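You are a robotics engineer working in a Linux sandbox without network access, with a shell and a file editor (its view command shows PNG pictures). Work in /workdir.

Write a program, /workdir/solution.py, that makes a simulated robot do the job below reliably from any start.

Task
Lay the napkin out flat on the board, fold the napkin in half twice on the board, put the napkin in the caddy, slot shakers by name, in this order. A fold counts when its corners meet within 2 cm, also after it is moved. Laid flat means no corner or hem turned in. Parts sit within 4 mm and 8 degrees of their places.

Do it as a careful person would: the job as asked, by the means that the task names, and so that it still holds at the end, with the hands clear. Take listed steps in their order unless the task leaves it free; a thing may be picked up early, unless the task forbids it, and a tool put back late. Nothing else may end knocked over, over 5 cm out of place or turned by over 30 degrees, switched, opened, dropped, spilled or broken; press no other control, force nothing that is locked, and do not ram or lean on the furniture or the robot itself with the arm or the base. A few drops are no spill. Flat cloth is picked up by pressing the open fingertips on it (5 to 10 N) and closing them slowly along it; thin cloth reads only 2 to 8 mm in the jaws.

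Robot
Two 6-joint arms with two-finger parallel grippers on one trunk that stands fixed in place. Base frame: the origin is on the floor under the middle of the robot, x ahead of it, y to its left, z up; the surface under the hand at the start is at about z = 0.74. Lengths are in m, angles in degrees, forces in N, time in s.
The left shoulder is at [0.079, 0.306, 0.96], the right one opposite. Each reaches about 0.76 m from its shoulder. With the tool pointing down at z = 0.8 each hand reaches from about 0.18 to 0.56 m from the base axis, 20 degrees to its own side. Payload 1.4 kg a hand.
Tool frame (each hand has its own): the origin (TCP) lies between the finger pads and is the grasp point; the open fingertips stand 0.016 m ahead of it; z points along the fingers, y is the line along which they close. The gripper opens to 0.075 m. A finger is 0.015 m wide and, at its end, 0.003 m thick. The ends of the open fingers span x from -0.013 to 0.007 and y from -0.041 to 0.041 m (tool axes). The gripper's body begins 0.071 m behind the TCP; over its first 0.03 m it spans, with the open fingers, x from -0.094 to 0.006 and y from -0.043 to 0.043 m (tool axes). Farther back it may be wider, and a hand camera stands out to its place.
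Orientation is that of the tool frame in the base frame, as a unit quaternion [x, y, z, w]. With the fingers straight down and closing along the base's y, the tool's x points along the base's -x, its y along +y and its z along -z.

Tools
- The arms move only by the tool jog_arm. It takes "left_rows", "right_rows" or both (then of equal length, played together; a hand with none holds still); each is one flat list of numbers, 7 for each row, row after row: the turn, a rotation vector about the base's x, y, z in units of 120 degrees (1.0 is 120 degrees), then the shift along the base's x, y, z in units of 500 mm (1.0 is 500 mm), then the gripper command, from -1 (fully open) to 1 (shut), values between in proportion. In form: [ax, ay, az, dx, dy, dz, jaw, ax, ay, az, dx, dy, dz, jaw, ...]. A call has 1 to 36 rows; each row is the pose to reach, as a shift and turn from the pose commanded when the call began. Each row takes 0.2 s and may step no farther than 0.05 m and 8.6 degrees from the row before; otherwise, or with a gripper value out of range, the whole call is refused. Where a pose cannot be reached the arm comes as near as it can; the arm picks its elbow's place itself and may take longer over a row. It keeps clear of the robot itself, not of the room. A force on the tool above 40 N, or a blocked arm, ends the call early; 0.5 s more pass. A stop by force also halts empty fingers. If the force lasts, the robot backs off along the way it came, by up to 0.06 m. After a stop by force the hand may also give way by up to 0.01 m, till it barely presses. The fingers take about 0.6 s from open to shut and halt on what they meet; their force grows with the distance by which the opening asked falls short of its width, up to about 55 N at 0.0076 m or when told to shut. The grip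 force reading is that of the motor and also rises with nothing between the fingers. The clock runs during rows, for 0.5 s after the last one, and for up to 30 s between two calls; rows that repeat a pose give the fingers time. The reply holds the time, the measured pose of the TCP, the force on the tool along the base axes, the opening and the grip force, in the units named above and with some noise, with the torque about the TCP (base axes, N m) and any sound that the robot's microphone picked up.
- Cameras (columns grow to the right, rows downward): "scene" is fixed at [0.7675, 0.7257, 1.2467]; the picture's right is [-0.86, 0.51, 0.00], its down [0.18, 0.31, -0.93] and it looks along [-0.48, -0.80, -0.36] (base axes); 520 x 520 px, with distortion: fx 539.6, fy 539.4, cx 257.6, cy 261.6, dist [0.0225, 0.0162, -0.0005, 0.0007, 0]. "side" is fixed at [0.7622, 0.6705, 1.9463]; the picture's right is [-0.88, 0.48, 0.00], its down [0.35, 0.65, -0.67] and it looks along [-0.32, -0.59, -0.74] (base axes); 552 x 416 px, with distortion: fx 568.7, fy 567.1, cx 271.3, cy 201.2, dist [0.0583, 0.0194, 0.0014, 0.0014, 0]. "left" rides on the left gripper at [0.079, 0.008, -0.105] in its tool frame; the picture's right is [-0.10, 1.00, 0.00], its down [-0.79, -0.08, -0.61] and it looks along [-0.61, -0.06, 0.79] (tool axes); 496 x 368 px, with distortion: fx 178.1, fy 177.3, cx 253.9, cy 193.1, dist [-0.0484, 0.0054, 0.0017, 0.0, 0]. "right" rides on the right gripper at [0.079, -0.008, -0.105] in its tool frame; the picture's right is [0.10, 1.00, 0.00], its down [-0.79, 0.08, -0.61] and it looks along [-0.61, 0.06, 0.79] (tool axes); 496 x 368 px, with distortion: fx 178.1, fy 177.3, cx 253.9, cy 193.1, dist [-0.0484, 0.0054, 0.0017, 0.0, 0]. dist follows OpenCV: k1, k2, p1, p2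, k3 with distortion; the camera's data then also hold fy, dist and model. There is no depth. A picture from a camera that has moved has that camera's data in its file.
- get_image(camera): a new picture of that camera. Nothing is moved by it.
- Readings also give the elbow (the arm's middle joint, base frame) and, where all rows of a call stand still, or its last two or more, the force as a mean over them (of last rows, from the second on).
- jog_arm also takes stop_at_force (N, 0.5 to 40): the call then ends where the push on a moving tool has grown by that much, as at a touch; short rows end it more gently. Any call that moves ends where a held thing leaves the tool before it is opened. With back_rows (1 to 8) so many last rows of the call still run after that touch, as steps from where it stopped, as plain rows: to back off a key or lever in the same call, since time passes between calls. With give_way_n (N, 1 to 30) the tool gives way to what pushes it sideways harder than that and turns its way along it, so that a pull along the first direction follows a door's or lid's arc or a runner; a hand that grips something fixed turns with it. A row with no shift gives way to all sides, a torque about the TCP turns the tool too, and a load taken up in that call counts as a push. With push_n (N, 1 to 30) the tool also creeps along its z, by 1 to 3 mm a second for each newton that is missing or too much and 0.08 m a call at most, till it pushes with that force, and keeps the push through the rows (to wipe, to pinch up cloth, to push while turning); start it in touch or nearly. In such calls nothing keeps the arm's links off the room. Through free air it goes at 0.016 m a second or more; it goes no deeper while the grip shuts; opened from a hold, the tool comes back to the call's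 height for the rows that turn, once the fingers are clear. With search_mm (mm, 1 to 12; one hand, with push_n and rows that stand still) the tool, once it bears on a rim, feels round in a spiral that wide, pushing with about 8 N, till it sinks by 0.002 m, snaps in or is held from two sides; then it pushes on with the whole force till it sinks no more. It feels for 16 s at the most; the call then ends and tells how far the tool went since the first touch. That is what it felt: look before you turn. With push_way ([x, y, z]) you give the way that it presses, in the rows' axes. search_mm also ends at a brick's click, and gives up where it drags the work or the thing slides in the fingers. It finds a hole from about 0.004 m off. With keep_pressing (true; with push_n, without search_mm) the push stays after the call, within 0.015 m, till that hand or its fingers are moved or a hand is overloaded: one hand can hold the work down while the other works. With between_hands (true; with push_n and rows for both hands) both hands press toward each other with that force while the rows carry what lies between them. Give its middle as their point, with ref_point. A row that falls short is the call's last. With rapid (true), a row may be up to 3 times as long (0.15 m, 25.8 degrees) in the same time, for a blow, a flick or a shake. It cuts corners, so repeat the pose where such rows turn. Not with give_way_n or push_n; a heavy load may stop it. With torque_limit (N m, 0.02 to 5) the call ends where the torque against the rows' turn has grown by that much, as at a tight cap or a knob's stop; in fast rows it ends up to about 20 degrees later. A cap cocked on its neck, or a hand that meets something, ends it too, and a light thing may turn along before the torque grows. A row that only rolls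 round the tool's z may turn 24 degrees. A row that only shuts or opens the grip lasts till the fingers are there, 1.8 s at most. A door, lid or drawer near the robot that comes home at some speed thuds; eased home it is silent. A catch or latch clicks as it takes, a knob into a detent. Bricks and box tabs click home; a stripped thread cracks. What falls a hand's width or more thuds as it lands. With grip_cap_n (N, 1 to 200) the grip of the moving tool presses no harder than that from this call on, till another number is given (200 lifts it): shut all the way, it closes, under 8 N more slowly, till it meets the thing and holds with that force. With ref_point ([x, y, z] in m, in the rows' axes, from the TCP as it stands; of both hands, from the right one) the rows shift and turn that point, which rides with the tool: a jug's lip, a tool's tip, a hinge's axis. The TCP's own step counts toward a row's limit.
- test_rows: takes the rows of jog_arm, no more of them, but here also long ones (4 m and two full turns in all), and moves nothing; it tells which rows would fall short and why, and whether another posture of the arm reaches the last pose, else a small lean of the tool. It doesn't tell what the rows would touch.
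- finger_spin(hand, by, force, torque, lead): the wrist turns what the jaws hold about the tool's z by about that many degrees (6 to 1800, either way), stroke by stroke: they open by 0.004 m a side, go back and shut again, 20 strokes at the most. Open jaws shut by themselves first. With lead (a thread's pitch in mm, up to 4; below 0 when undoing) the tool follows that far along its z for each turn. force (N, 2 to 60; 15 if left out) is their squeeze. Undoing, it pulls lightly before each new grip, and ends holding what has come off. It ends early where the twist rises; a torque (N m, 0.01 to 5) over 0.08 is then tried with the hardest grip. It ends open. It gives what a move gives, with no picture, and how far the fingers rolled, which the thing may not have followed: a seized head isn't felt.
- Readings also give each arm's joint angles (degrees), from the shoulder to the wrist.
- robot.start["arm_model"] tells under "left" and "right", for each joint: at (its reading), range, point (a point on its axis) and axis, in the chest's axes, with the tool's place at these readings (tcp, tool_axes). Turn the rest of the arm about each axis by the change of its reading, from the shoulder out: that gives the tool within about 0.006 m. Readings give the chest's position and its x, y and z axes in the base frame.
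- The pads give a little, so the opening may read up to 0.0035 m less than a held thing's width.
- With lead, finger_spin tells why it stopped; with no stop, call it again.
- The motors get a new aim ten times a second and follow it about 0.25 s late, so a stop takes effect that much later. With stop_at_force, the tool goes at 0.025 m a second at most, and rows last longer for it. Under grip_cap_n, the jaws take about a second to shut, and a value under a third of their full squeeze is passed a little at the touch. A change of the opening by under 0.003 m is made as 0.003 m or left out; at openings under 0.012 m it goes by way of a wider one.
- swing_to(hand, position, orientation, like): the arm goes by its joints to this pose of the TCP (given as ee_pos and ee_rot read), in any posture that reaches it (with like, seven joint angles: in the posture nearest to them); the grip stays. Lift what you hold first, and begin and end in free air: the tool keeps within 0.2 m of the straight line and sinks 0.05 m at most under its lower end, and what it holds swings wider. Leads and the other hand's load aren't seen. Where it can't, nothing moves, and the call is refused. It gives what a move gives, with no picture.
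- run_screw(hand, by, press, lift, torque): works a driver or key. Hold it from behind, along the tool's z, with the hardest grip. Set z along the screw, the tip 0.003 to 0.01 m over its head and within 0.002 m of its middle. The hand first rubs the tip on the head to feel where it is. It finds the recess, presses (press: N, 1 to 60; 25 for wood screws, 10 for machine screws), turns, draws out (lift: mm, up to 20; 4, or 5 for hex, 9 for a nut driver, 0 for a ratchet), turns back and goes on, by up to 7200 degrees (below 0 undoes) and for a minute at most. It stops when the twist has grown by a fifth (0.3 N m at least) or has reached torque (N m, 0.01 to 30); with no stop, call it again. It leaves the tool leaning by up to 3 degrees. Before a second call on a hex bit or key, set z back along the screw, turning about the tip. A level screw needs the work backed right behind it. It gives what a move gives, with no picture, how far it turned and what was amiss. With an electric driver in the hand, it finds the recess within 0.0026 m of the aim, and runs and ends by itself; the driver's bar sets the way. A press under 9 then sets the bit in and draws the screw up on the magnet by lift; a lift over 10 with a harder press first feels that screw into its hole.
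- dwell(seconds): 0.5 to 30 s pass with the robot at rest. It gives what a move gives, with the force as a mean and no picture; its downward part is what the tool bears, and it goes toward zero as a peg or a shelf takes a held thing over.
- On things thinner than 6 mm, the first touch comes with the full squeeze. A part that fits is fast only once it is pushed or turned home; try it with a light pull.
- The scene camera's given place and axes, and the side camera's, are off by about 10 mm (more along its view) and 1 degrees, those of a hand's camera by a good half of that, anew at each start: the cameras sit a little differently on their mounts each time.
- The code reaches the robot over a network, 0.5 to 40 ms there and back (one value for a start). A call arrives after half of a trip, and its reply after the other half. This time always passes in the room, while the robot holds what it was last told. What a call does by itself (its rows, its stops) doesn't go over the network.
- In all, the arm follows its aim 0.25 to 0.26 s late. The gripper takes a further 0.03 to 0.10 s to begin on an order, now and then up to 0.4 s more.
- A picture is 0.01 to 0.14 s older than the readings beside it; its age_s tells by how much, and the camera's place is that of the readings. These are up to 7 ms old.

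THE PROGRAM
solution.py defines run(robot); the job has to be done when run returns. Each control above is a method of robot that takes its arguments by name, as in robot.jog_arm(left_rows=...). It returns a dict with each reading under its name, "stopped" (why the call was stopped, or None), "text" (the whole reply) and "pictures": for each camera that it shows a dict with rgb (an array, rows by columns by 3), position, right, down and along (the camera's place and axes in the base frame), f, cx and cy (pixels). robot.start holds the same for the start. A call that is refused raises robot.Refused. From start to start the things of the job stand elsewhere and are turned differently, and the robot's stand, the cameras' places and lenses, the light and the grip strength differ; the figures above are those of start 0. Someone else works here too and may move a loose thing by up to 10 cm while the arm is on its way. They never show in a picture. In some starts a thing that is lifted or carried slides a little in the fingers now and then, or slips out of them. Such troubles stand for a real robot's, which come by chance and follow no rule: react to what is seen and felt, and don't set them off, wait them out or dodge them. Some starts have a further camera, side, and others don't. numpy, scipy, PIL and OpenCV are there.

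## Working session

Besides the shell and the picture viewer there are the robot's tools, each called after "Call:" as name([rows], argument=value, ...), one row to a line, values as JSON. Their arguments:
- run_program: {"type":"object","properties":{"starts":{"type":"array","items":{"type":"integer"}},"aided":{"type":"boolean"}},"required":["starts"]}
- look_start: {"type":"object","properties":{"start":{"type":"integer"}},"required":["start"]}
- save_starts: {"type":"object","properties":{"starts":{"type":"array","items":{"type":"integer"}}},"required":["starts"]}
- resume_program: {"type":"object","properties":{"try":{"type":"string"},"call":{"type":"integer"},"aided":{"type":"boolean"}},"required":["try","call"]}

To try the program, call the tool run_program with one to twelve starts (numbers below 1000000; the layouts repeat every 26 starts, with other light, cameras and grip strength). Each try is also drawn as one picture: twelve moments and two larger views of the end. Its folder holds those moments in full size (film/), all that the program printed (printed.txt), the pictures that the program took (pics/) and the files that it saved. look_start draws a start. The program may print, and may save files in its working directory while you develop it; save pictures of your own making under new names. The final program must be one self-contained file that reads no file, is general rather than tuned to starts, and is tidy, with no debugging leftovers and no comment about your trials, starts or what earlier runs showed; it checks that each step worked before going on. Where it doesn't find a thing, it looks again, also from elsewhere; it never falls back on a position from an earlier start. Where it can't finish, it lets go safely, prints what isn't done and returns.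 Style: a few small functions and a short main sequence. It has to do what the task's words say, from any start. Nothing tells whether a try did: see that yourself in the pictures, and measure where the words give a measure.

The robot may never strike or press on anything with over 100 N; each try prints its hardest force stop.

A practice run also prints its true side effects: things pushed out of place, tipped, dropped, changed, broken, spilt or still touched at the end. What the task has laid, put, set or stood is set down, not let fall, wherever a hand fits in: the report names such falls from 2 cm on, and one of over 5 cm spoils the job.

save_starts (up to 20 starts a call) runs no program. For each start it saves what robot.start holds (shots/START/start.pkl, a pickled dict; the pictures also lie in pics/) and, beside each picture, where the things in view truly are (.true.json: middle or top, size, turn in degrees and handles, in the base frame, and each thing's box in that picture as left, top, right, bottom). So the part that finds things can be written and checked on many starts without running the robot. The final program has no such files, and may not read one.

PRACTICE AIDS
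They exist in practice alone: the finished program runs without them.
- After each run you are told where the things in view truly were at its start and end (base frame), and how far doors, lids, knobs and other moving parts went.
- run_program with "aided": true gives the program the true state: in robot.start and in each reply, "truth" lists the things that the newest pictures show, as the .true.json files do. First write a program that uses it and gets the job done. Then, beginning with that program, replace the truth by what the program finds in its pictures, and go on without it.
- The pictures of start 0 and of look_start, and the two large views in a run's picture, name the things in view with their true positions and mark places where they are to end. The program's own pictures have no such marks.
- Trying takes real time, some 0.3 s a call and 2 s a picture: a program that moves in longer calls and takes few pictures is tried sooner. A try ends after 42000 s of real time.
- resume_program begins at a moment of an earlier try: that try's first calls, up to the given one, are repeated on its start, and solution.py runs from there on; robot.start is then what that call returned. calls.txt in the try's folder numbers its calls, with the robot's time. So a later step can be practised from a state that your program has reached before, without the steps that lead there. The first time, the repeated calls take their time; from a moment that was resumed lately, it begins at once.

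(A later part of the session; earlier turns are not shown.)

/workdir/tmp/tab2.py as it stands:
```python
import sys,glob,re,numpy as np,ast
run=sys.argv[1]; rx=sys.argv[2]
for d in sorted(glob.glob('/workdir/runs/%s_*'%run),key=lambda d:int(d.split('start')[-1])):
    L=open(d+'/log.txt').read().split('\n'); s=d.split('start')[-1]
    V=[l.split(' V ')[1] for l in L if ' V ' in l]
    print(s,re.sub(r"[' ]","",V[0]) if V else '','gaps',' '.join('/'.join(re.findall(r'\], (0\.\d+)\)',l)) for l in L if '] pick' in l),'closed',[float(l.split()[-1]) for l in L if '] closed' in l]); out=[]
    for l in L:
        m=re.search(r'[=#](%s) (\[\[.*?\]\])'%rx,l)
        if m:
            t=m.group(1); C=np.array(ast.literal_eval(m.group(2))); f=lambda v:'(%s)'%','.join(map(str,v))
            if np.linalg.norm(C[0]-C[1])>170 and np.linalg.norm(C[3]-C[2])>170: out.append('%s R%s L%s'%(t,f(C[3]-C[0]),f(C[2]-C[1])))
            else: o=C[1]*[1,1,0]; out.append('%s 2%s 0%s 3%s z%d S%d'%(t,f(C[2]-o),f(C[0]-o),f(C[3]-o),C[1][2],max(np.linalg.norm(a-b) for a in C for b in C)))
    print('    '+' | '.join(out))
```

```bash
cd /workdir; cat parts/10_geometry.py parts/40_rig.py
```

```text
"""Lay a napkin flat, fold it twice, put it in the caddy and slot the shakers by name."""
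import cv2
import numpy as np
from scipy import ndimage
from scipy.optimize import linear_sum_assignment
from scipy.spatial.transform import Rotation

HANDS = ("left", "right")
AHEAD, LEFT, UP = np.eye(3)
TABLE_Z = 0.74
BOARD_SIZE = np.array([0.38, 0.40, 0.022])
CADDY_SIZE = np.array([0.33, 0.26, 0.03])
COMPARTMENT_MIDDLE = np.array([-0.036, 0.0, 0.006])
NAPKIN_SIDE = 0.318
CORNER_SIGNS = np.array([[1, 1, 0], [-1, 1, 0], [-1, -1, 0], [1, -1, 0]])      # anticlockwise from the far left
BOARD_Z = TABLE_Z + BOARD_SIZE[2]
CLEAR_Z = 0.88                                     # fingertips at this height pass over everything
PLATFORM_EDGE = np.array([0.165, 0.0, 0.875])      # the upper front edge of the robot's own platform
FULL_OPENING = 0.075
TIP = np.array([0.0, 0.0, 0.016])                  # between the fingertips, in tool axes
FINGER_POINT = np.array([0.004, 0.039, 0.016])     # the point of an open finger that its camera sees
CAMERA_PLACE = np.array([0.079, 0.0, -0.105])


class Unfinished(Exception):
    """A step could not be done."""


# ---------------------------------------------------------------- geometry

def unit(v):
    v = np.asarray(v, float)
    return v / (np.linalg.norm(v, axis=-1, keepdims=True) + 1e-12)


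def at_height(xy, z):
    return np.array([xy[0], xy[1], z])


def turn(rotvec):
    return cv2.Rodrigues(np.asarray(rotvec, float))[0]


def rotvec_of(R):
    return Rotation.from_matrix(R).as_rotvec()


def direction(degrees):
    return np.array([np.cos(np.radians(degrees)), np.sin(np.radians(degrees)), 0.0])


def heading_of(v):
    return np.degrees(np.arctan2(v[1], v[0]))


def wrap(degrees, period=360):
    return (degrees + period / 2) % period - period / 2


def pose(position, R=None):
    T = np.eye(4)
    T[:3, 3] = position
    if R is not None:
        T[:3, :3] = R
    return T


def apply(T, points):
    return np.asarray(points, float) @ T[:3, :3].T + T[:3, 3]


def shifted(T, step):
    return pose(T[:3, 3] + step, T[:3, :3])


def nudged(T, twist):
    return pose(T[:3, 3] + twist[:3], turn(twist[3:]) @ T[:3, :3])


def leaned(T, rotvec):
    """The tool turned about its fingertips."""
    R = turn(rotvec) @ T[:3, :3]
    return pose(apply(T, TIP) - R @ TIP, R)


def tool_pose(point, heading, tilt=0.0, held=TIP):
    """The tool with its point `held` at `point`, its fingers leaning by `tilt` toward `heading`."""
    R = turn(np.radians(heading) * UP) @ turn([0, -np.radians(tilt), 0]) @ np.diag([-1.0, 1.0, -1.0])
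    return pose(point - R @ held, R)


class Arm:
    """The kinematics of one arm, with the errors by which it differs from its readings."""

    JOINTS = [0, 1, 3, 4, 5, 6]
    # Spread of: joint offsets, sag of three joints, shift and lean of the base, shift and turn of the camera.
    ERROR_SPREAD = np.r_[np.radians([1, 1, 1, 2, 2, 2.5]), [0.02, 0.02, 0.05], [0.006] * 3, [0.008, 0.015],
                         [0.006, 0.006, 0.015], [0.012] * 3]

    def __init__(self, model, chest):
        self.home = np.radians(model["at"])[self.JOINTS]
        self.limits = np.radians(model["range"])[self.JOINTS]
        self.limits[2, 0] = np.radians(33)          # a straighter elbow makes the arm unsteady
        self.points = np.array(model["point"])[self.JOINTS] + chest
        self.axes = unit(np.array(model["axis"])[self.JOINTS])
        self.tool = pose(np.add(model["tcp"], chest), Rotation.from_matrix(np.transpose(model["tool_axes"])).as_matrix())
        self.base = self.points[0]

    def chain(self, q):
        T, points, axes = np.eye(4), [], []
        for point, axis, angle in zip(self.points, self.axes, q - self.home):
            points.append(apply(T, point))
            axes.append(T[:3, :3] @ axis)
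            R = turn(axis * angle)
            T = T @ pose(point - R @ point, R)
        return T @ self.tool, np.array(points), np.array(axes)

    def correction(self, q, errors):
        """The transform from the tool's pose as read to its true pose."""
        read, points, axes = self.chain(q)
        lever = ((points[5] + 0.05 * read[:3, 2] - points[1:4]) * np.cross(axes[1:4], UP)).sum(1)
        true = self.chain(q + errors[:6] + np.r_[0, errors[6:9] * lever, 0, 0])[0]
        R = turn([errors[12], errors[13], 0])
        return pose(self.base - R @ self.base + errors[9:12], R) @ true @ np.linalg.inv(read)

    def solve(self, target, margin=0.03):
        """Joint angles for a pose, and by how far (m) they miss it."""
        offset = target[:3, 3] - self.base
        q = np.array([np.arctan2(offset[1], offset[0]) * self.axes[0, 2], 0.4, 1.4, 1.0, 1.57, 0.0])
        for _ in range(30):
            T, points, axes = self.chain(q)
            error = np.r_[target[:3, 3] - T[:3, 3], 0.2 * rotvec_of(target[:3, :3] @ T[:3, :3].T)]
            jacobian = np.vstack([np.cross(axes, T[:3, 3] - points).T, 0.2 * axes.T])
            step = np.linalg.solve(jacobian.T @ jacobian + 2e-4 * np.eye(6), jacobian.T @ error)
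            moved = np.clip(q + step * min(1, 0.6 / (np.abs(step).max() + 1e-9)), *(self.limits + [margin, -margin]).T)
            if np.abs(moved - q).max() < 1e-3:
                break
            q = moved
        return q, np.linalg.norm(error)


# ---------------------------------------------------------------- moving and looking

def between(A, B, share):
    step = rotvec_of(B[:3, :3] @ A[:3, :3].T)
    return nudged(A, share * np.r_[B[:3, 3] - A[:3, 3], step])


def other(hand):
    return HANDS[hand == "left"]


def side_of(hand):
    return 1 if hand == "left" else -1


class Rig:
    """The robot, commanded and read in true poses."""

    def __init__(self, robot):
        self.robot, self.reading = robot, robot.start
        self.world = World(robot.start)
        self.openings = {hand: robot.start[hand + "_finger_gap"] for hand in HANDS}
        self.loads = {}                             # points round what a hand holds, in its tool axes
        self.busy = set()                           # hands that hold cloth
        self.whites = {name: white_of(View(picture)) for name, picture in robot.start["pictures"].items()}

    def joints(self, hand):
        return np.radians(self.reading[hand + "_joint angles"])[Arm.JOINTS]

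    def read_pose(self, hand):
        return pose(self.reading[hand + "_ee_pos"], Rotation.from_quat(self.reading[hand + "_ee_rot"]).as_matrix())

    def tool(self, hand):
        return self.world.correction(hand, self.joints(hand)) @ self.read_pose(hand)

    def tip(self, hand):
        return apply(self.tool(hand), TIP)

    def gap(self, hand):
        return self.reading[hand + "_finger_gap"]

    def bearing(self, hand, point):
        return heading_of(np.subtract(point[:2], self.world.arms[hand].base[:2]))

    def distance(self, hand, point):
        return np.linalg.norm(np.subtract(point[:2], self.world.arms[hand].base[:2]))

    def as_read(self, hand, target):
        """The reading that belongs to a true pose."""
        return np.linalg.inv(self.world.correction(hand, self.world.arms[hand].solve(target)[0])) @ target

    def reaches(self, hand, target):
        return self.world.arms[hand].solve(self.as_read(hand, target), 0.06)[1] < 0.001

    def eased(self, hand, target):
        """The pose, leaned about the fingertips by as little as brings it within reach and clear of the arm's base."""
        tip = apply(target, TIP)
        outward = direction(self.bearing(hand, tip))
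        axis, crowding = np.cross(outward, UP), min((0.21 - self.distance(hand, tip)) / 0.05, 1)
        if crowding > 0 and tip[2] < 0.92:
            return leaned(target, -axis * max(np.radians(24) * crowding + np.arcsin(target[:3, 2] @ outward), 0))
        poses = (leaned(target, axis * lean) for lean in np.radians(np.arange(0, 85, 3)))
        return next((T for T in poses if self.reaches(hand, T)), target)

    def allows(self, hand, target):
        """Whether the hand can take this pose without leaning."""
        return self.reaches(hand, target) and np.allclose(self.eased(hand, target), target)

    def jog(self, steps, **options):
        """Plays rows of (shift and turn, opening) for each hand; returns why they ended early, if they did."""
        rows = {}
        for hand, hand_steps in steps.items():
            rows[hand + "_rows"] = [float(value) for twist, opening in hand_steps for value in
                                    (*np.degrees(twist[3:]) / 120, *twist[:3] / 0.5, 1 - 2 * min(opening / FULL_OPENING, 1))]
            self.openings[hand] = hand_steps[-1][1]
        self.reading = self.robot.jog_arm(**rows, **options)
        return self.reading["stopped"]

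    def go(self, paths, speed=0.2, **options):
        """Moves the hands together through their poses; returns why the move was stopped, if it was."""
        paths = {hand: [self.read_pose(hand)] + [self.as_read(hand, self.eased(hand, T))
                                                 for T in np.reshape(path, (-1, 4, 4))] for hand, path in paths.items()}
        poses = {hand: [] for hand in paths}
        for k in range(1, len(next(iter(paths.values())))):
            legs = {hand: path[k - 1:k + 1] for hand, path in paths.items()}
            count = max(max(np.linalg.norm((B - A)[:3, 3]) / (0.2 * speed),
                            np.linalg.norm(rotvec_of(B[:3, :3] @ A[:3, :3].T)) / 0.135) for A, B in legs.values())
            for hand, (A, B) in legs.items():
                poses[hand] += [between(A, B, share) for share in np.linspace(0, 1, int(count) + 2)[1:]]
        origins = {hand: path[0] for hand, path in paths.items()}
        while next(iter(poses.values())):
            steps = {}
            for hand, A in origins.items():
                part, poses[hand] = poses[hand][:36], poses[hand][36:]
                steps[hand] = [(np.r_[(T - A)[:3, 3], rotvec_of(T[:3, :3] @ A[:3, :3].T)], self.openings[hand])
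                               for T in part]
                origins[hand] = part[-1]
            if self.jog(steps, **options):
                return self.reading["stopped"]
            if "out of reach" in self.reading["text"] and any(
                    np.linalg.norm((self.read_pose(hand) - T)[:3, 3]) > 0.02 for hand, T in origins.items()):
                return "out of reach"
        return None

    def have_room(self, targets):
        """Whether the arms, from where they are, get to these poses without meeting the robot or each other."""
        rows = {}
        for hand, T in targets.items():
            A, B = self.read_pose(hand), self.as_read(hand, T)
            rows[hand + "_rows"] = [*np.degrees(rotvec_of(B[:3, :3] @ A[:3, :3].T)) / 120, *(B - A)[:3, 3] / 0.5, 0.0]
        return "would meet" not in self.robot.test_rows(**rows)["text"]

    def settle(self, targets, tolerance=0.0015, tries=3):
        """Takes out what the joints' friction leaves of a move."""
        for _ in range(tries):
            off = {hand: T for hand, T in targets.items() if np.linalg.norm((self.tool(hand) - T)[:3, 3]) > tolerance}
            if not off or self.go(off):
                break

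    def grip(self, openings, rows=1, wait=0, **options):
        """Changes the openings evenly over so many rows, with the hands at rest."""
        steps = {hand: [(np.zeros(6), value) for value in
                        np.r_[[self.openings[hand]] * wait, np.linspace(self.openings[hand], opening, rows + 1)[1:]]]
                 for hand, opening in openings.items()}
        return self.jog(steps, **options)

    def rise(self, hands, height, speed=0.15):
        """Lifts the fingertips of these hands straight up to this height."""
        low = {hand: height - self.tip(hand)[2] for hand in hands if self.tip(hand)[2] < height - 0.005}
        return low and self.go({hand: shifted(self.tool(hand), step * UP) for hand, step in low.items()}, speed)

    def rest_pose(self, hand):
        heading = 45 * side_of(hand)
        return tool_pose(at_height(self.world.arms[hand].base + 0.3 * direction(heading), 0.97), heading)

    def travel(self, targets, height=CLEAR_Z):
        """Takes hands to their poses above all that stands on the table; a free hand without one makes way."""
        hands, paths = [hand for hand in HANDS if hand not in self.busy], {}
        self.rise(hands, height)
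        for hand in hands:
            T = targets.get(hand, self.rest_pose(hand))
            above = self.eased(hand, shifted(T, max(height - apply(T, TIP)[2], 0) * UP))
            paths[hand] = [self.halfway(hand, above), above, T]
        return self.go(paths)

    def halfway(self, hand, target):
        """The pose halfway to the target, with the wrist turned the way that its joints allow."""
        arm = self.world.arms[hand]
        R = arm.chain((self.joints(hand) + arm.solve(target)[0]) / 2)[0][:3, :3]
        return pose((self.tip(hand) + apply(target, TIP)) / 2 - R @ TIP, R)

    def nearer(self, point):
        return min(HANDS, key=lambda hand: self.distance(hand, point))

    def view_of(self, name, picture):
        view = View(picture)
        view.rgb /= self.whites[name]
        return view

    def picture(self, hand, margin):
        """A picture from a hand's camera, posed as far as the arm's errors are known."""
        view = self.view_of(hand, self.robot.get_image(camera=hand)["pictures"][hand])
        view.given_pose, view.tool_in_camera = view.pose, np.linalg.inv(view.pose) @ self.read_pose(hand)
        view.pose = view.pose @ self.world.mount(hand)
        view.hide_gripper(self.read_pose(hand), self.gap(hand), margin)
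        if hand in self.loads:
            view.hide(apply(self.read_pose(hand), self.loads[hand]), 8)
        view.pose = self.world.correction(hand, self.joints(hand)) @ view.pose
        return view

    def look(self, hand, rough=False):
        """A picture from a hand's camera, with its true pose."""
        view = self.picture(hand, 10 if rough else 3)
        view.edge_counts = self.world.register(hand, view, self.joints(hand), rough)
        view.tool = view.pose @ np.linalg.inv(self.world.mount(hand)) @ view.tool_in_camera
        return view

    def viewing_pose(self, hand, point, height, heading):
        """A pose from which the hand's camera sees the point well clear of the fingers."""
        for tilt in range(0, 50, 5):
            for z in (height, height - 0.03):
                T = tool_pose(at_height(point, z), heading, tilt, held=np.zeros(3))
                ray, camera = T[:3, :3] @ unit([-0.25, 0, 0.97]), apply(T, CAMERA_PLACE)
                T = shifted(T, point - camera - ray * (point[2] - camera[2]) / ray[2])
                T = shifted(T, max(PLATFORM_EDGE[0] + 0.02 - apply(T, CAMERA_PLACE)[0], 0) * AHEAD)
                if self.reaches(hand, T):
                    return T
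        return T

    def look_at(self, hand, point, height, heading, rough=False):
        self.travel({hand: self.viewing_pose(hand, point, height, heading)})
        return self.look(hand, rough)


def board_top(rig):
    return shifted(rig.world.frame("board"), BOARD_SIZE[2] * UP)


def compartment(rig):
    return rig.world.frame("caddy") @ pose(COMPARTMENT_MIDDLE)


def place_roughly(rig, views):
    """Finds the board under the napkin and the caddy beside it; returns whether both were found."""
    napkin = find_checks(views)
    board = None if napkin is None else find_rectangle(views, is_board, BOARD_SIZE, napkin, 0.15)
    caddy = None if board is None else find_rectangle(views, is_caddy, CADDY_SIZE, board, 0.55)
    if caddy is not None:
        rig.world.reset("board", board)
        rig.world.reset("caddy", caddy)
    return caddy is not None


def survey(rig):
    """Finds board and caddy, and calibrates both arms on them."""
    views = [rig.view_of(name, picture) for name, picture in rig.robot.start["pictures"].items()]
    for aim in ((0.42, 0.2), (0.42, -0.2), (0.42, 0.45), (0.42, -0.5), None):
        if place_roughly(rig, views):
            break
        if aim is None:
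            raise Unfinished("board and caddy are not to be seen")
        hand = rig.nearer(aim)
        rig.travel({hand: rig.viewing_pose(hand, at_height(aim, BOARD_Z), 1.0, 0)})
        views.append(rig.picture(hand, 10))
    first = rig.nearer(board_top(rig)[:3, 3])
    for hand in (first, other(first)):
        middle = board_top(rig)[:3, 3]
        bearing = rig.bearing(hand, middle)
        rig.travel({hand: rig.viewing_pose(hand, middle, 1.0, 0.7 * bearing)})
        if hand == first:
            place_roughly(rig, [rig.picture(hand, 10)] + views[:1])
        seen = [rig.look(hand, rough=True), rig.look_at(hand, middle, 0.93, bearing / 2 - 35, rough=True)]
        rig.world.register_fingers(hand, seen[0], np.max([view.rgb.max(2) for view in seen], axis=0))
        rig.look_at(hand, middle, 0.95, bearing / 2 + 35)
```

```bash
cd /workdir; cat parts/50_napkin_sight.py parts/60_cloth.py; cat exp/base.py exp/wrap.py
```

```text
# ---------------------------------------------------------------- seeing the napkin

def disc(radius):
    return cv2.getStructuringElement(cv2.MORPH_ELLIPSE, (2 * radius + 1,) * 2)


def reshape_mask(mask, operation, radius):
    return cv2.morphologyEx(mask.astype(np.uint8), operation, disc(radius)) > 0


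def cloth_on_board(rgb, on_board):
    """The share of cloth at each cell of a picture, by how much of the wood's yellow is missing."""
    red, yellow = tones(rgb)[1:]
    checks = reshape_mask(is_check(rgb) | on_board & (red > 0.2 + 1.5 * np.abs(yellow)), cv2.MORPH_OPEN, 2)
    near = reshape_mask(checks, cv2.MORPH_DILATE, 28)
    yellow = (rgb[..., 1] - rgb[..., 2]) / (rgb[..., 0] + 4)
    if not checks.any() or not (on_board & ~near).any():
        return np.zeros(checks.shape)
    wood, cloth = np.median(yellow[on_board & ~near]), np.median(yellow[checks])
    share = np.clip((wood - yellow) / (wood - cloth), 0, 1)
    return np.where(on_board, share * near, reshape_mask(checks, cv2.MORPH_CLOSE, 14))


class Napkin:
    """The outline of the napkin, in steps of a millimetre, and its four corners, anticlockwise from the far left."""

    def __init__(self, mask, grid, z):
        contours = cv2.findContours(mask.astype(np.uint8), cv2.RETR_EXTERNAL, cv2.CHAIN_APPROX_NONE)[0]
        contour = max(contours, key=cv2.contourArea)
        self.area = cv2.contourArea(contour) * grid.step ** 2 / NAPKIN_SIDE ** 2
        points = ndimage.gaussian_filter1d(grid.place(contour[:, 0, ::-1]), 2, axis=0, mode="wrap")
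        run = np.r_[0, np.cumsum(np.linalg.norm(np.diff(points, axis=0), axis=1))]
        marks = np.arange(0, run[-1], 0.001)
        self.outline = np.c_[np.interp(marks, run, points[:, 0]), np.interp(marks, run, points[:, 1]), np.full(len(marks), z)]
        self.middle = at_height(grid.place(np.argwhere(mask).mean(0)), z)
        self.yaw = wrap(-cv2.minAreaRect(contour)[2], 90)
        self.axis = heading_of(np.linalg.eigh(np.cov(np.argwhere(mask).T))[1][:, 1])
        self.marks = [np.argmax(self.outline @ direction(self.yaw + angle)) for angle in (45, 135, -135, -45)]
        self.corners = self.outline[self.marks]

    def farthest(self, way):
        return self.outline[np.argmax(self.outline @ way)]

    def stretch(self, start, stop):
        return self.outline[np.arange(start, stop) % len(self.outline)]

    def inward(self, k):
        """The way from a corner into the cloth."""
        return unit(self.stretch(self.marks[k] - 50, self.marks[k] + 50).mean(0) - self.corners[k])

    def side_middle(self, k):
        middle = (self.corners[k] + self.corners[(k + 1) % 4]) / 2
        return self.outline[np.linalg.norm(self.outline - middle, axis=1).argmin()]

    def sides(self):
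        """The lengths of the left, near, right and far side."""
        return np.linalg.norm(np.roll(self.corners, -1, 0) - self.corners, axis=1)

    def bluntness(self, k):
        """By how much a corner falls short of the point where its two hems would meet."""
        lines = [cv2.fitLine(self.stretch(self.marks[k] + a, self.marks[k] + b)[:, :2].astype(np.float32),
                             cv2.DIST_L2, 0, 0.01, 0.01).ravel() for a, b in ((-70, -25), (25, 70))]
        steps = np.linalg.lstsq(np.c_[lines[0][:2], -lines[1][:2]], lines[1][2:] - lines[0][2:], rcond=None)[0]
        return (self.corners[k, :2] - lines[0][2:] - steps[0] * lines[0][:2]) @ self.inward(k)[:2]

    def shortfalls(self):
        return np.maximum(NAPKIN_SIDE - self.sides(), 0)

    def flaws(self):
        """How much cloth seems to be missing at each corner."""
        return self.shortfalls() + np.roll(self.shortfalls(), 1) + [2 * abs(self.bluntness(k)) for k in range(4)]

    def is_flat(self):
        return self.area > 0.93 and self.shortfalls().max() < 0.016 and max(map(self.bluntness, range(4))) < 0.01


def napkin_on_board(rig, views):
    board = board_top(rig)
    grid = Grid(board[:3, 3], BOARD_SIZE + 0.2, 0.001)
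    on_board = (np.abs((grid.xy - board[:2, 3]) @ board[:2, :2]) < BOARD_SIZE[:2] / 2 - 0.005).all(-1)
    total, weights = np.zeros(grid.shape), np.full(grid.shape, 1e-9)
    for view in views:
        rgb, seen = grid.picture(view, BOARD_Z + 0.002)
        weight = seen / (((grid.xy - view.place[:2]) ** 2).sum(-1) + (view.place[2] - BOARD_Z) ** 2) ** 2
        total += weight * cloth_on_board(rgb * seen[..., None], on_board & seen)
        weights += weight
    mask = reshape_mask(total / weights > 0.55, cv2.MORPH_OPEN, 3)
    return Napkin(mask, grid, BOARD_Z) if mask.sum() > 8000 else None


def see_napkin(rig):
    """Looks at the near and the far half of the board, with the other hand too if that shows no napkin."""
    rig.world.loosen()
    board = board_top(rig)
    hand = rig.nearer(board[:3, 3])
    for hand in (hand, other(hand)):
        rig.openings[hand] = 0.0
        napkin = napkin_on_board(rig, [rig.look_at(hand, apply(board, x * AHEAD), 0.96, 0) for x in (-0.085, 0.09)])
        if napkin:
            return napkin
    raise Unfinished("the napkin is not to be seen on the board")


# ---------------------------------------------------------------- handling the napkin

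SOFT_CORNERS = np.array([0, 0.025, 0, 0.02])       # the weave lets two opposite corners tuck under more easily


def pressing(newtons):
    return {"push_n": newtons, "push_way": [0, 0, -1]}


class Pinch:
    """Two places for the open fingertips; `share` is how much of the way between them the first finger goes."""

    def __init__(self, first, second, facing, share=0.5):
        self.first, self.tilt = first, 0
        self.middle, self.across = (first + second) / 2, unit((second - first) * [1, 1, 0])
        self.bite, self.slope = np.linalg.norm(second - first), np.arcsin(unit(second - first)[2])
        self.heading = facing + wrap(heading_of(self.across) + 90 - facing, 180)
        self.drift = (share - 0.5) * self.across

    def pose(self, rig, hand):
        """The most upright pose for this pinch that the arm reaches."""
        slide = 0.00025 * direction(self.heading)           # how far pressed fingers slide for each degree of tilt
        poses = [leaned(tool_pose(self.middle - more * slide, self.heading, self.tilt + more), self.slope * np.cross(self.across, UP))
                 for more in range(0, 48 - self.tilt, 3)]
        return next((T for T in poses if rig.reaches(hand, T) and rig.reaches(hand, shifted(T, 0.04 * UP))),
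                    rig.eased(hand, poses[0]))

    def rows(self, openings):
        """Rows in which the jaws go through these openings while the fingers keep to their shares."""
        return [(np.r_[self.drift * (openings[0] - opening), 0, 0, 0], opening) for opening in openings[1:]]


def hem_pinch(hem, outward, depth, facing, slope=0.004):
    """One finger holds the cloth down; the other, on the bare board, pushes all layers of the hem up to it."""
    return Pinch(hem - depth * outward + slope * UP, hem + 0.012 * outward, facing, share=0)


def level(rig, hands):
    """Presses the open fingertips down and rocks each hand toward its finger that bears nothing yet."""
    rig.grip({hand: rig.openings[hand] for hand in hands}, rows=10, **pressing(9))
    axes = {hand: rig.read_pose(hand)[:3, 0] for hand in hands}
    gains, before = np.ones(len(axes)), 0
    for _ in range(7):
        torques = np.array([axis @ rig.reading[hand + "_torque"] for hand, axis in axes.items()])
        rocked(rig, axes)
        if np.abs(torques).max() < 0.05:
            break
        gains, before = np.where(torques * before < 0, 0.6, 1) * gains, torques
        rocks = gains * np.clip(0.11 * torques, -0.022, 0.022)
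        rig.jog({hand: [(np.r_[0, 0, 0, rock * axes[hand]], rig.openings[hand])] * 2 for hand, rock in zip(axes, rocks)}, **pressing(9))


def pick_up(rig, pinches, height=0.024):
    """Presses the fingertips on the cloth and closes them; returns whether every hand holds some."""
    board = board_top(rig)
    poses = {hand: pinch.pose(rig, hand) for hand, pinch in pinches.items()}
    rig.openings.update({hand: pinch.bite for hand, pinch in pinches.items()})
    if rig.travel({hand: shifted(T, 0.05 * UP) for hand, T in poses.items()}):
        return False
    views = [rig.look(hand) for hand in pinches]
    above = {hand: shifted(board_top(rig) @ np.linalg.inv(board) @ T, 0.013 * UP) for hand, T in poses.items()}
    if rig.go(above, 0.1):
        return False
    rig.settle(above)
    level(rig, pinches)
    steps = np.r_[np.linspace(1, 0, int(max(pinch.bite for pinch in pinches.values()) / 0.0042) + 1), 0, 0, 0]
    if rig.jog({hand: pinch.rows(pinch.bite * steps) for hand, pinch in pinches.items()}, **pressing(7)):
        rig.grip(dict.fromkeys(pinches, 0.0), rows=3)
    rig.jog({hand: [(np.r_[0.01 * k * UP, 0, 0, 0], 0.0) for k in (1, 2)] for hand in pinches})
    rig.rise(pinches, BOARD_Z + height, 0.05)
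    rig.busy |= set(pinches)
    return holds_cloth(rig, pinches)


def holds_cloth(rig, hands):
    return all(0.0006 < rig.gap(hand) < 0.01 for hand in hands)


def let_go(rig, pinches, height=CLEAR_Z):
    """Brings what the hands still hold down to the board, opens the jaws the way they closed and lifts them away."""
    high = [hand for hand in pinches if holds_cloth(rig, [hand]) and rig.tip(hand)[2] > BOARD_Z + 0.045]
    if high:
        rig.go({hand: shifted(rig.tool(hand), onto_board(rig, rig.tip(hand), 0.03) + 0.012 * UP - rig.tip(hand)) for hand in high}, 0.1)
    shut = {hand: pinch for hand, pinch in pinches.items() if rig.openings[hand] == 0}
    if shut:
        rig.jog({hand: pinch.rows(np.r_[0, np.linspace(0.013, pinch.bite, 5), pinch.bite]) for hand, pinch in shut.items()})
    rig.rise(pinches, height, 0.1)
    rig.busy -= set(pinches)


def onto_board(rig, point, margin):
    """The nearest point of the board's top that keeps this margin to its edges."""
    board, play = board_top(rig), BOARD_SIZE[:2] / 2 - margin
    return apply(board, [*np.clip(apply(np.linalg.inv(board), at_height(point, BOARD_Z))[:2], -play, play), 0])


def all_on_board(rig, points, margin):
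    return all(np.linalg.norm(onto_board(rig, point, margin) - point) < 1e-4 for point in points)


def place_on_board(rig, size, wished):
    """The frame of the place nearest to `wished` where a cloth of this size lies well on the board."""
    return pose(onto_board(rig, wished, np.divide(size, 2) + 0.016), board_top(rig)[:3, :3])


def stroke(rig, start, end):
    """Presses the shut fingertips on the cloth and slides it over the board."""
    hand = min(HANDS, key=lambda hand: max(rig.distance(hand, start), rig.distance(hand, end)))
    far = max(start, end, key=lambda point: rig.distance(hand, point))
    heading = 0 if rig.distance(hand, far) < 0.58 else rig.bearing(hand, far) - 90 * side_of(hand)
    above = {hand: shifted(rig.eased(hand, tool_pose(far + 0.015 * UP, heading)), start - far)}
    rig.openings[hand] = 0.0
    if not rig.travel(above):
        rig.settle(above, 0.002)
        rig.grip({hand: 0.0}, rows=8, **pressing(5))
        for share in (1, 0.7):
            if rig.go({hand: shifted(rig.tool(hand), share * (end - rig.tip(hand)) * [1, 1, 0])}, 0.06, **pressing(3)):
                break
    rig.rise([hand], BOARD_Z + 0.03, 0.08)


def draw_corners_out(rig, napkin):
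    """Draws each corner that needs it to its place on the board, the farthest first; returns the napkin as it then lies."""
    waiting = np.ones(4)
    for _ in range(4):
        place = place_on_board(rig, NAPKIN_SIDE + 0.01, (0.42, 0))
        local = apply(np.linalg.inv(place), napkin.corners) * CORNER_SIGNS
        missing = waiting * np.linalg.norm(np.maximum(NAPKIN_SIDE / 2 - local[:, :2], 0), axis=1)
        k = missing.argmax()
        if missing[k] < 0.009:
            break
        start = onto_board(rig, napkin.corners[k] + 0.016 * napkin.inward(k), 0.008)
        stroke(rig, start, apply(place, CORNER_SIGNS[k] * (NAPKIN_SIDE / 2 - 0.01)))
        napkin, waiting[k] = see_napkin(rig), 0
    return napkin


def unroll_corner(rig, napkin, k):
    """Slides the cloth inward from beside a corner, so that what is tucked under there rolls out."""
    hems = [unit(napkin.corners[(k + step) % 4] - napkin.corners[k]) for step in (1, -1)]
    way = unit((napkin.shortfalls()[[k, k - 1]] + 0.015) @ hems)
    start = napkin.corners[k] + 0.035 * (hems[0] + hems[1]) + 0.02 * way
    stroke(rig, start, start + 0.09 * way)


def lay_flat(rig):
    """Spreads the napkin by its corners till it lies flat; returns it as it lies."""
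    napkin, unrolled = see_napkin(rig), np.zeros(4)
    for attempt in range(10):
        napkin = draw_corners_out(rig, napkin)
        if napkin.is_flat() and all_on_board(rig, napkin.corners, 0.006):
            return napkin
        if napkin.area > 0.8 or attempt > 1:
            k = np.argmax(napkin.flaws() + SOFT_CORNERS - 0.012 * unrolled)
            unroll_corner(rig, napkin, k)
            napkin, unrolled[k] = see_napkin(rig), unrolled[k] + 1
    raise Unfinished("the napkin does not lie flat")


# ---------------------------------------------------------------- folding

HEM_X = 0.255                                      # a hem nearer to the robot than this is hard to pinch


def push_away(rig, napkin):
    """Slides the flat napkin till both hands have room at its near hem; returns it as it lies."""
    for _ in range(3):
        short = HEM_X - napkin.corners[1:3, 0].min()
        if short < 0.01:
            break
        start = onto_board(rig, napkin.side_middle(3) - 0.07 * AHEAD, short + 0.03)
        stroke(rig, start, start + (short + 0.01) * AHEAD)
        napkin = see_napkin(rig)
    return napkin


def hem_frame(corners):
    """The frame of a near hem, from its left and right corner."""
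    left, right = corners["left"], corners["right"]
    return pose((left + right) / 2, turn(np.radians(heading_of(left - right) - 90) * UP))


def pleat(corner, inward, facing, inset=0.012, bite=0.045):
    """Both fingers, on the bare board beside a corner, push its two hems together."""
    middle, across = corner + inset * inward, np.cross(inward, UP)
    return Pinch(middle - bite / 2 * across, middle + bite / 2 * across, facing)


def corner_pinch(hand, corner, hem):
    """The weave gives differently at the near corners: the left is pushed in along its diagonal, the right pleated."""
    side = side_of(hand)
    inward = hem[:3, :3] @ direction(-45 * side)
    kind = PAR[hand + "_pinch"]
    if kind[0] == "push":
        return hem_pinch(corner, -inward, kind[1], 45 * side, 0)
    return pleat(corner, inward, -45 * side, *kind[1:])


def near_corners(napkin):
    return {hand: napkin.farthest(direction(135 * side_of(hand))) for hand in HANDS}


def page_side(rig):
    """The second fold turns the end that is nearer to the robot's middle: 1 for the right end, -1 for the left."""
    return 1 if board_top(rig)[1, 3] >= 0 else -1


def strip_place(rig):
    """Where the middle of the open side is to lie after the first fold."""
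    middle = board_top(rig)[:3, 3]
    return np.array([max(middle[0] - BOARD_SIZE[0] / 2 + 0.036, 0.32), middle[1] - 0.005, BOARD_Z])


def drape(rig, grips):
    """Lets the cloth hang from the hands, lays its lower half on the board and brings the held hem half way back."""
    place = strip_place(rig) + [0.025, 0.008, 0]
    steps = [(-0.09, 0.335), (-0.065, 0.3), (0.005, 0.255), (0.13, 0.14), (0.09, 0.115)]
    paths = {hand: [shifted(rig.tool(hand), [0.04, 0, 0.15])] +
             [shifted(T, place + [x, side_of(hand) * NAPKIN_SIDE / 2, z]) for x, z in steps] for hand, T in grips.items()}
    return not rig.go(paths, 0.1) and holds_cloth(rig, HANDS)


def lay_on_lower_corners(rig, grips):
    """Lowers the held corners onto the ones on the board."""
    for steps in ([(0.06, 0.095), (0.03, 0.07)], [(0.012, 0.035), (0, 0.012)]):
        below = near_corners(napkin_on_board(rig, [rig.look(hand) for hand in HANDS]))
        hem = hem_frame(below)[:3, :3]
        paths = {hand: [pose(below[hand], hem) @ shifted(T, np.add([x, 0, z], PAR[hand])) for x, z in steps]
                 for hand, T in grips.items()}
        rig.go(paths, 0.06)
    rig.settle({hand: path[-1] for hand, path in paths.items()}); probe("placed")


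def fold_by_corners(rig, napkin):
    """Lifts the napkin by its near corners and folds it; returns whether it was picked up."""
    corners = {"left": napkin.corners[1], "right": napkin.corners[2]}
    hem = hem_frame(corners)
    pinches = {hand: corner_pinch(hand, corner, hem) for hand, corner in corners.items()}
    held = pick_up(rig, pinches)
    if held:
        grips = {}
        for hand, pinch in pinches.items():
            inset = (pinch.middle + pinch.drift * pinch.bite - corners[hand]) @ hem[:3, :3] * [1, 1, 0]
            R = hem[:3, :3].T @ rig.tool(hand)[:3, :3]
            grips[hand] = pose(inset - R @ TIP, R)
        if drape(rig, grips):
            lay_on_lower_corners(rig, grips)
    let_go(rig, pinches)
    return held


def draw_into_caddy(rig, napkin):
    """Draws the folded napkin by its closed corner over the rim of the caddy, low, so that it keeps its folds."""
    corner = napkin.farthest(direction(-45))
    path = apply(compartment(rig), PAR["carry"])
    hand = min(HANDS, key=lambda hand: max(rig.distance(hand, corner), rig.distance(hand, path[-1])))
    pinch = hem_pinch(corner, unit(corner - napkin.middle), 0.035, 45)
    if pick_up(rig, {hand: pinch}):
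        rig.go({hand: [tool_pose(at_height(rig.tip(hand), 0.79), pinch.heading)] +
                [tool_pose(point, heading) for point, heading in zip(path, (20, 35, 45))]}, 0.08)
        probe("carried")
    rig.grip({hand: 0.04}, rows=4)
    rig.rise([hand], CLEAR_Z, 0.1)
X, Y = np.eye(3)[:2]
START = int(os.getcwd().split("start")[-1].split("_")[0]) if "start" in os.getcwd() else 0
def state(rig, tag, cams=()):
    for c in cams or ("scene",):
        im = SPY[0].get_image(camera=c)["pictures"][c]["rgb"]
        if cams: cv2.imwrite("s%03d_%s_%s.png" % (SPY[0].n, tag, c), im[..., ::-1])
    C = truth("napkin", "own_corners"); B = truth("board", "top")
    d = lambda i, j: int(round(1000 * np.linalg.norm(C[i] - C[j])))
    log("@" + tag, ((C - B) * 1000).round().astype(int).tolist(), "sides", [d(0, 1), d(1, 2), d(2, 3), d(3, 0)], "diag", [d(0, 2), d(1, 3)],
        "open", truth("napkin", "lies_open"), "top", int(1000 * (truth("napkin", "top_z") - BOARD_Z)))
    return C
def resumed(robot, run, k):
    import glob
    return restore(robot, sorted(glob.glob("/workdir/runs/%s_start%d/cp*.pkl" % (run, START)))[k], START)[0]
def variant():
    L = open("/workdir/tmp/queue.txt").read().split("\n"); open("/workdir/tmp/queue.txt", "w").write("\n".join(L[1:]))
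    log("variant", L[0]); return eval("dict(" + L[0] + ")")
def spread(C):
    return int(1000 * max(np.linalg.norm(a - b) for a in C for b in C))

def truth_now(rig):
    SPY[0].get_image(camera="scene"); return truth("napkin", "own_corners")
def pairs(rig, tag):
    """corners relative to the board, in the order far-left, near-left, near-right, far-right of the flat napkin"""
    C = truth_now(rig)[[1, 2, 3, 0]]; D = ((C - board_top(rig)[:3, 3]) * 1000).round().astype(int)
    log("#" + tag, D.tolist(), "L", (D[0] - D[1]).tolist(), "R", (D[3] - D[2]).tolist(), "spread", spread(C)); return C
AID = [True]
def note(rig, tag, views, napkin=None, point=None):
    C = None
    line = ""
    if SPY[0].truth:
        C = truth("napkin", "own_corners"); B = board_top(rig)[:3, 3]
        err = [int(1000 * np.linalg.norm((C - p)[:, :2], axis=1).min()) for p in napkin.corners] if napkin else None
        line = "z%s open %.2f err %s" % (((C - B)[:, 2] * 1000).round().astype(int), truth("napkin", "lies_open"), np.array(err))
    if napkin: log("@" + tag[:6], line, "A%.2f" % napkin.area, (napkin.sides() * 1000).astype(int), "b%s" % np.array([int(1000 * napkin.bluntness(k)) for k in range(4)]))
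    pickle.dump(dict(views=[dict(v.__dict__, rgb=v.rgb.astype(np.float16), free=v.free.astype(np.uint8)) for v in views], state=rig.world.state, C=C, open=truth("napkin", "lies_open") if C is not None else 0), open("k%03d_%s.pkl" % (SPY[0].n, tag), "wb"))
    z = BOARD_Z if point is None else point[2]
    g = Grid(board_top(rig)[:3, 3] if point is None else point, (0.44, 0.44) if point is None else (0.3, 0.3), 0.001); P = [g.picture(v, z + 0.002) for v in views]
    w = [s * (1e-6 + np.exp(-np.linalg.norm(g.xy - v.place[:2] - [0.05, 0], axis=-1) / 0.01 + 20)) for (c, s), v in zip(P, views)]
    im = np.clip(sum(c * k[..., None] for (c, s), k in zip(P, w)) / (sum(w)[..., None] + 1e-12), 0, 255).astype(np.uint8)[..., ::-1].copy()
    for c in [] if C is None else C: cv2.circle(im, tuple(int(k) for k in g.cell(c)[::-1]), 4, (0, 255, 0), 1)
    for c in napkin.corners if napkin else []: cv2.circle(im, tuple(int(k) for k in g.cell(c)[::-1]), 2, (255, 255, 0), -1)
    cv2.imwrite("s%03d_%s.png" % (SPY[0].n, tag), im[::-1, ::-1]); checkpoint(rig)
TAG = ["start"]
_nob = napkin_on_board
def napkin_on_board(rig, views):
    n = _nob(rig, views); RIG[:] = [rig]; note(rig, TAG[0], views, n); return n
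_pick_up = pick_up
ROCK = []
def rocked(rig, axes): ROCK.append([round(float(a @ rig.reading[h + "_torque"]) * 100) for h, a in axes.items()] + [round(rig.reading[h + "_contact_force"][2]) for h in axes])
def pick_up(rig, pinches, *a, **k):
    ROCK[:] = []; ok = _pick_up(rig, pinches, *a, **k); log("rock", np.array(ROCK).T.tolist())
    log("pick", ok, [(h[0], "t%d" % round(np.degrees(np.arccos(-p.pose(rig, h)[2, 2]))), ((rig.tip(h) - p.middle - p.drift * p.bite)[:2] * 1000).round().astype(int).tolist(), rig.gap(h)) for h, p in pinches.items()])
    return ok
def tagged(name):
    f = globals()[name]
    def g(*a, **k):
        TAG[0] = name[:11]; return f(*a, **k)
    globals()[name] = g
for name in ("draw_corners_out", "unroll_corner", "fold_by_corners", "push_away", "draw_into_caddy"): tagged(name)

PAR = dict(left_pinch=('push', 0.027), right_pinch=('pleat',), left=(-0.002, 0.003, 0), right=(-0.004, 0.003, 0), d1=0.027, d2=0.032, slope2=0.002, spring=0.9, h=0.012,
           path=[(-0.09, 0.335), (-0.065, 0.3), (0.005, 0.255), (0.13, 0.14), (0.09, 0.13), (0.04, 0.1)],
           carry=[(-0.06, 0.12, 0.049), (-0.01, 0.01, 0.034), (0.09, -0.09, 0.014)])
def snap2(tag, cam="scene"):
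    im = SPY[0].get_image(camera=cam)["pictures"][cam]
    if cam != "scene":
        return cv2.imwrite("s%03d_%s.png" % (SPY[0].n, tag), cv2.resize(im["rgb"][10:330, 94:414], (440, 440))[..., ::-1])
    v = View(im); u = v.project(truth("napkin", "own_corners").mean(0) + 0.02 * UP).astype(int)
    a = np.pad(im["rgb"], ((120, 120), (120, 120), (0, 0)))[u[1]:u[1] + 240, u[0]:u[0] + 240]
    if a.size: cv2.imwrite("s%03d_%s.png" % (SPY[0].n, tag), cv2.resize(a, (440, 440))[..., ::-1])
def probe(tag):
    rig = RIG[0]; snap2("p" + tag); C = truth("napkin", "own_corners"); B = board_top(rig)[:3, 3]
    log("#" + tag, ((C - B) * 1000).round().astype(int).tolist(), "tips", [((rig.tip(h) - B) * 1000).round().astype(int).tolist() for h in HANDS], [rig.gap(h) for h in HANDS]); return C
def result(rig, tag):
    C = truth_now(rig); D = ((C - board_top(rig)[:3, 3]) * 1000).round().astype(int)
    order = min(([0, 1, 2, 3], [0, 3, 1, 2], [0, 2, 1, 3]), key=lambda o: np.linalg.norm(D[o[0]] - D[o[1]]) + np.linalg.norm(D[o[2]] - D[o[3]]))
    log("=" + tag, D.tolist(), "pairs", [(D[order[k]] - D[order[k + 1]]).tolist() for k in (0, 2)], "spread", spread(C), "open", truth("napkin", "lies_open"), "top", int(1000 * (truth("napkin", "top_z") - BOARD_Z)))

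def shaker_truth(rig):
    SPY[0].get_image(camera="scene"); return {t["name"].split()[0]: t for t in SPY[0].truth if t["name"].endswith("shaker")}
def in_caddy(p):
    c = [t for t in SPY[0].truth + SPY[0].start.get("truth", []) if t["name"] == "caddy"][0]; o = np.array(c["top"]) + [0.036, 0, -0.006] if "top" in c else np.array(c["centre"]) - [0, 0, 0.015]
    return np.array(p) - o
def held_truth():
    S = [t for t in SPY[0].truth if t["name"].endswith("shaker")]
    t = max(S, key=lambda t: t["centre"][2]) if HELD[0] is None else ([t for t in S if t["name"].startswith(HELD[0])] or [None])[0]
    return t and (t["name"][:3], (in_caddy(t["centre"]) * 1000).round().astype(int).tolist(), t["tilt"])
HELD = [None]
def aligned(rig, hand, miss):
    if SPY[0].truth: log("  miss", (miss * 1000).round(1), "true", held_truth(), "gap", rig.gap(hand))
def pressed(rig, hand, h):
    snap2("pressed", hand)
    if SPY[0].truth: log("  pressed %.1f" % (h * 1000), "true", held_truth(), "F", rig.reading[hand + "_contact_force"])
def taken(rig, hand, tilt, name):
    HELD[0] = name; log("taken", hand, tilt, name, hand and rig.gap(hand), hand and hand in rig.loads and (rig.loads[hand][8:].mean(0) * 1000).round(1)); checkpoint(rig)
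_look = Rig.look
def look(self, hand, rough=False):
    v = _look(self, hand, rough)
    if TAG[0] == "shakers":
        pickle.dump(dict(view=dict(v.__dict__, rgb=v.rgb.astype(np.float16), free=v.free.astype(np.uint8)), state=self.world.state, hand=hand, truth=SPY[0].truth, load=self.loads.get(hand)), open("v%03d.pkl" % SPY[0].n, "wb"))
    return v
Rig.look = look
_cbp = cap_by_parallax
def cap_by_parallax(views, near):
    r = _cbp(views, near); log("  cap", None if r is None else ((r - near) * 1000).round(1), None if r is None else round(r[2], 3)); return r
def stage(rig, name, f, *a):
    try: return f(rig, *a)
    except Unfinished as e: log("UNFINISHED", name, e)
def saved_napkin(rig, run, call):
    import glob
    views = []
    for d in pickle.load(open(glob.glob("/workdir/runs/%s_start%d/k%03d_*.pkl" % (run, START, call))[0], "rb"))["views"]:
        v = View.__new__(View); v.__dict__.update(d, rgb=d["rgb"].astype(np.float32), free=d["free"].astype(np.float32)); views.append(v)
    return _nob(rig, views)
def at_call(robot, run, call):
    rig = restore(robot, "/workdir/runs/%s_start%d/cp%03d.pkl" % (run, START, call), START)[0]; log("clock", time.strftime("%H:%M:%S")); return rig
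```

```bash
cd /workdir; python3 tmp/tab2.py 110 'strip|turned|low2|brushed|square|fixed|slid|caddy' | cut -c1-220
```

```text
2035 {hem:0.027,brush:wide,z:0.035,carry:side} gaps 0.0016/0.0016 0.0016/0.0084 closed []
    strip R(2,12,18) L(-6,-4,9) | turned R(7,12,14) L(-8,-2,8) | turned R(13,16,14) L(-9,0,8) | turned R(15,18,15) L(-9,1,8) | low2 2(-8,2,9) 0(37,-50,6) 3(100,-49,30) z1 S121 | brushed 2(-10,-3,10) 0(41,-66,5) 3(137,-25
2061 {drape:1,hem:0.027,carry:side} gaps 0.0015/0.0018 0.0018/0.0022 closed []
    strip R(9,19,13) L(4,4,1) | turned R(17,11,8) L(6,0,1) | turned R(18,16,10) L(6,0,1) | turned R(24,11,8) L(6,-2,1) | square 2(-11,-46,1) 0(-22,-62,1) 3(128,-181,19) z1 S222 | fixed 2(-10,-43,1) 0(-27,-58,1) 3(121,-17
2087 {brush:run,z:0.04,yaw:(-40,-40),carry:pleat} gaps 0.0018/0.0018 0.0033 0.0027 closed []
    strip R(1,19,2) L(-9,-4,1) | turned 2(-11,0,2) 0(-139,-136,1) 3(-121,-129,2) z1 S194 | turned 2(-10,2,3) 0(-142,-50,1) 3(-123,-53,2) z1 S150 | turned 2(-10,5,2) 0(-159,-31,1) 3(-140,-35,2) z1 S161 | low2 2(-9,7,2) 0(
2170 {drape:1,hem:0.027,carry:pleat} gaps 0.0018/0.0018 0.0024/0.0022 0.0029 closed []
    strip R(3,21,1) L(9,15,1) | turned R(22,6,0) L(14,9,0) | turned 2(16,4,-15) 0(-142,-49,1) 3(-120,-54,1) z-11 S167 | turned 2(17,4,1) 0(-135,-31,1) 3(-114,-40,1) z0 S155 | square 2(-10,4,1) 0(-13,-29,1) 3(-12,-40,13) 
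2196 {brush:wide,yaw:(-40,-40),carry:top} gaps 0.0017/0.0017 0.002 0.0017 closed []
    strip R(5,15,1) L(6,4,0) | turned 2(8,1,-20) 0(-111,-111,1) 3(-93,-104,2) z-19 S164 | turned 2(9,0,-9) 0(-140,-41,1) 3(-120,-45,3) z-12 S154 | turned 2(9,-2,1) 0(-141,-20,1) 3(-122,-28,3) z1 S151 | low2 2(9,1,1) 0(58
2197 {drape:1,carry:side} gaps 0.0016/0.0016 0.0023 0.0023 0.0018 closed []
    strip R(11,8,1) L(3,-16,7) | turned R(10,-7,1) L(-16,-5,7) | square 2(38,27,1) 0(5,4,10) 3(9,-15,11) z1 S52 | fixed 2(36,28,1) 0(7,4,3) 3(7,-25,1) z1 S60 | slid 2(44,11,1) 0(9,4,3) 3(-11,-18,1) z1 S62 | caddy 2(42,-1
2223 {hem:0.022,brush:loose,pitch:20,carry:pleat} gaps 0.0014/0.0022 0.0018/0.0029 closed []
    strip R(1,6,3) L(-11,-17,0) | turned R(8,1,2) L(-20,8,0) | low2 2(-20,6,1) 0(-77,-52,5) 3(-37,-9,19) z1 S93 | brushed 2(-20,1,1) 0(-53,-73,4) 3(-50,-39,3) z1 S90 | square 2(-17,11,1) 0(3,-106,26) 3(52,-63,39) z1 S121
2758 {hem:0.027,brush:loose,carry:side} gaps 0.0017/0.002 0.0006/0.0017 0.0014/0.0023 closed []
    strip R(9,3,11) L(0,-11,4) | turned R(9,3,11) L(-1,-11,3) | turned R(11,2,12) L(-1,-10,3) | turned 2(-2,-10,4) 0(-122,-138,1) 3(-113,-136,11) z1 S184 | low2 R(-1,-2,7) L(-2,-4,2) | brushed R(-4,0,4) L(-1,-5,2) | squa
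2784 {hem:0.027,brush:wide,carry:top} gaps 0.0016/0.002 0.0121/0.0119 0.0121/0.0126 closed []
    strip R(-3,13,3) L(3,3,6) | turned R(14,19,5) L(5,2,6) | turned R(26,17,5) L(5,0,6) | turned 2(5,-2,7) 0(-157,-108,1) 3(-126,-98,6) z1 S193
2810 {hem:0.027,brush:run,z:0.06,carry:pleat} gaps 0.0019/0.0024 0.0/0.0048 0.0019/0.0017 closed []
    strip R(2,1,4) L(-4,-17,0) | turned R(-9,11,1) L(-8,-15,0) | turned R(-10,18,1) L(-11,-13,0) | turned R(6,23,3) L(-9,-11,0) | low2 2(86,14,39) 0(-48,-222,1) 3(81,-141,69) z1 S274 | brushed R(148,89,14) L(33,50,0) | s
2836 {brush:loose,carry:side} gaps 0.0016/0.0022 0.0017 0.0016 closed []
    strip R(-22,18,1) L(2,7,1) | turned R(-18,25,1) L(1,7,0) | turned R(-7,35,1) L(1,7,0) | turned R(-6,38,0) L(1,7,0)
2862 {drape:1,carry:top} gaps 0.0016/0.0016 0.002 0.0086 closed []
    strip R(6,18,1) L(10,7,8) | turned R(20,23,1) L(8,-9,10) | turned 2(9,-9,11) 0(-151,-121,1) 3(-105,-104,1) z1 S195 | turned 2(8,-9,11) 0(-134,-85,1) 3(-83,-81,1) z1 S161 | square 2(2,-98,1) 0(-10,-36,1) 3(135,-68,7) 
```

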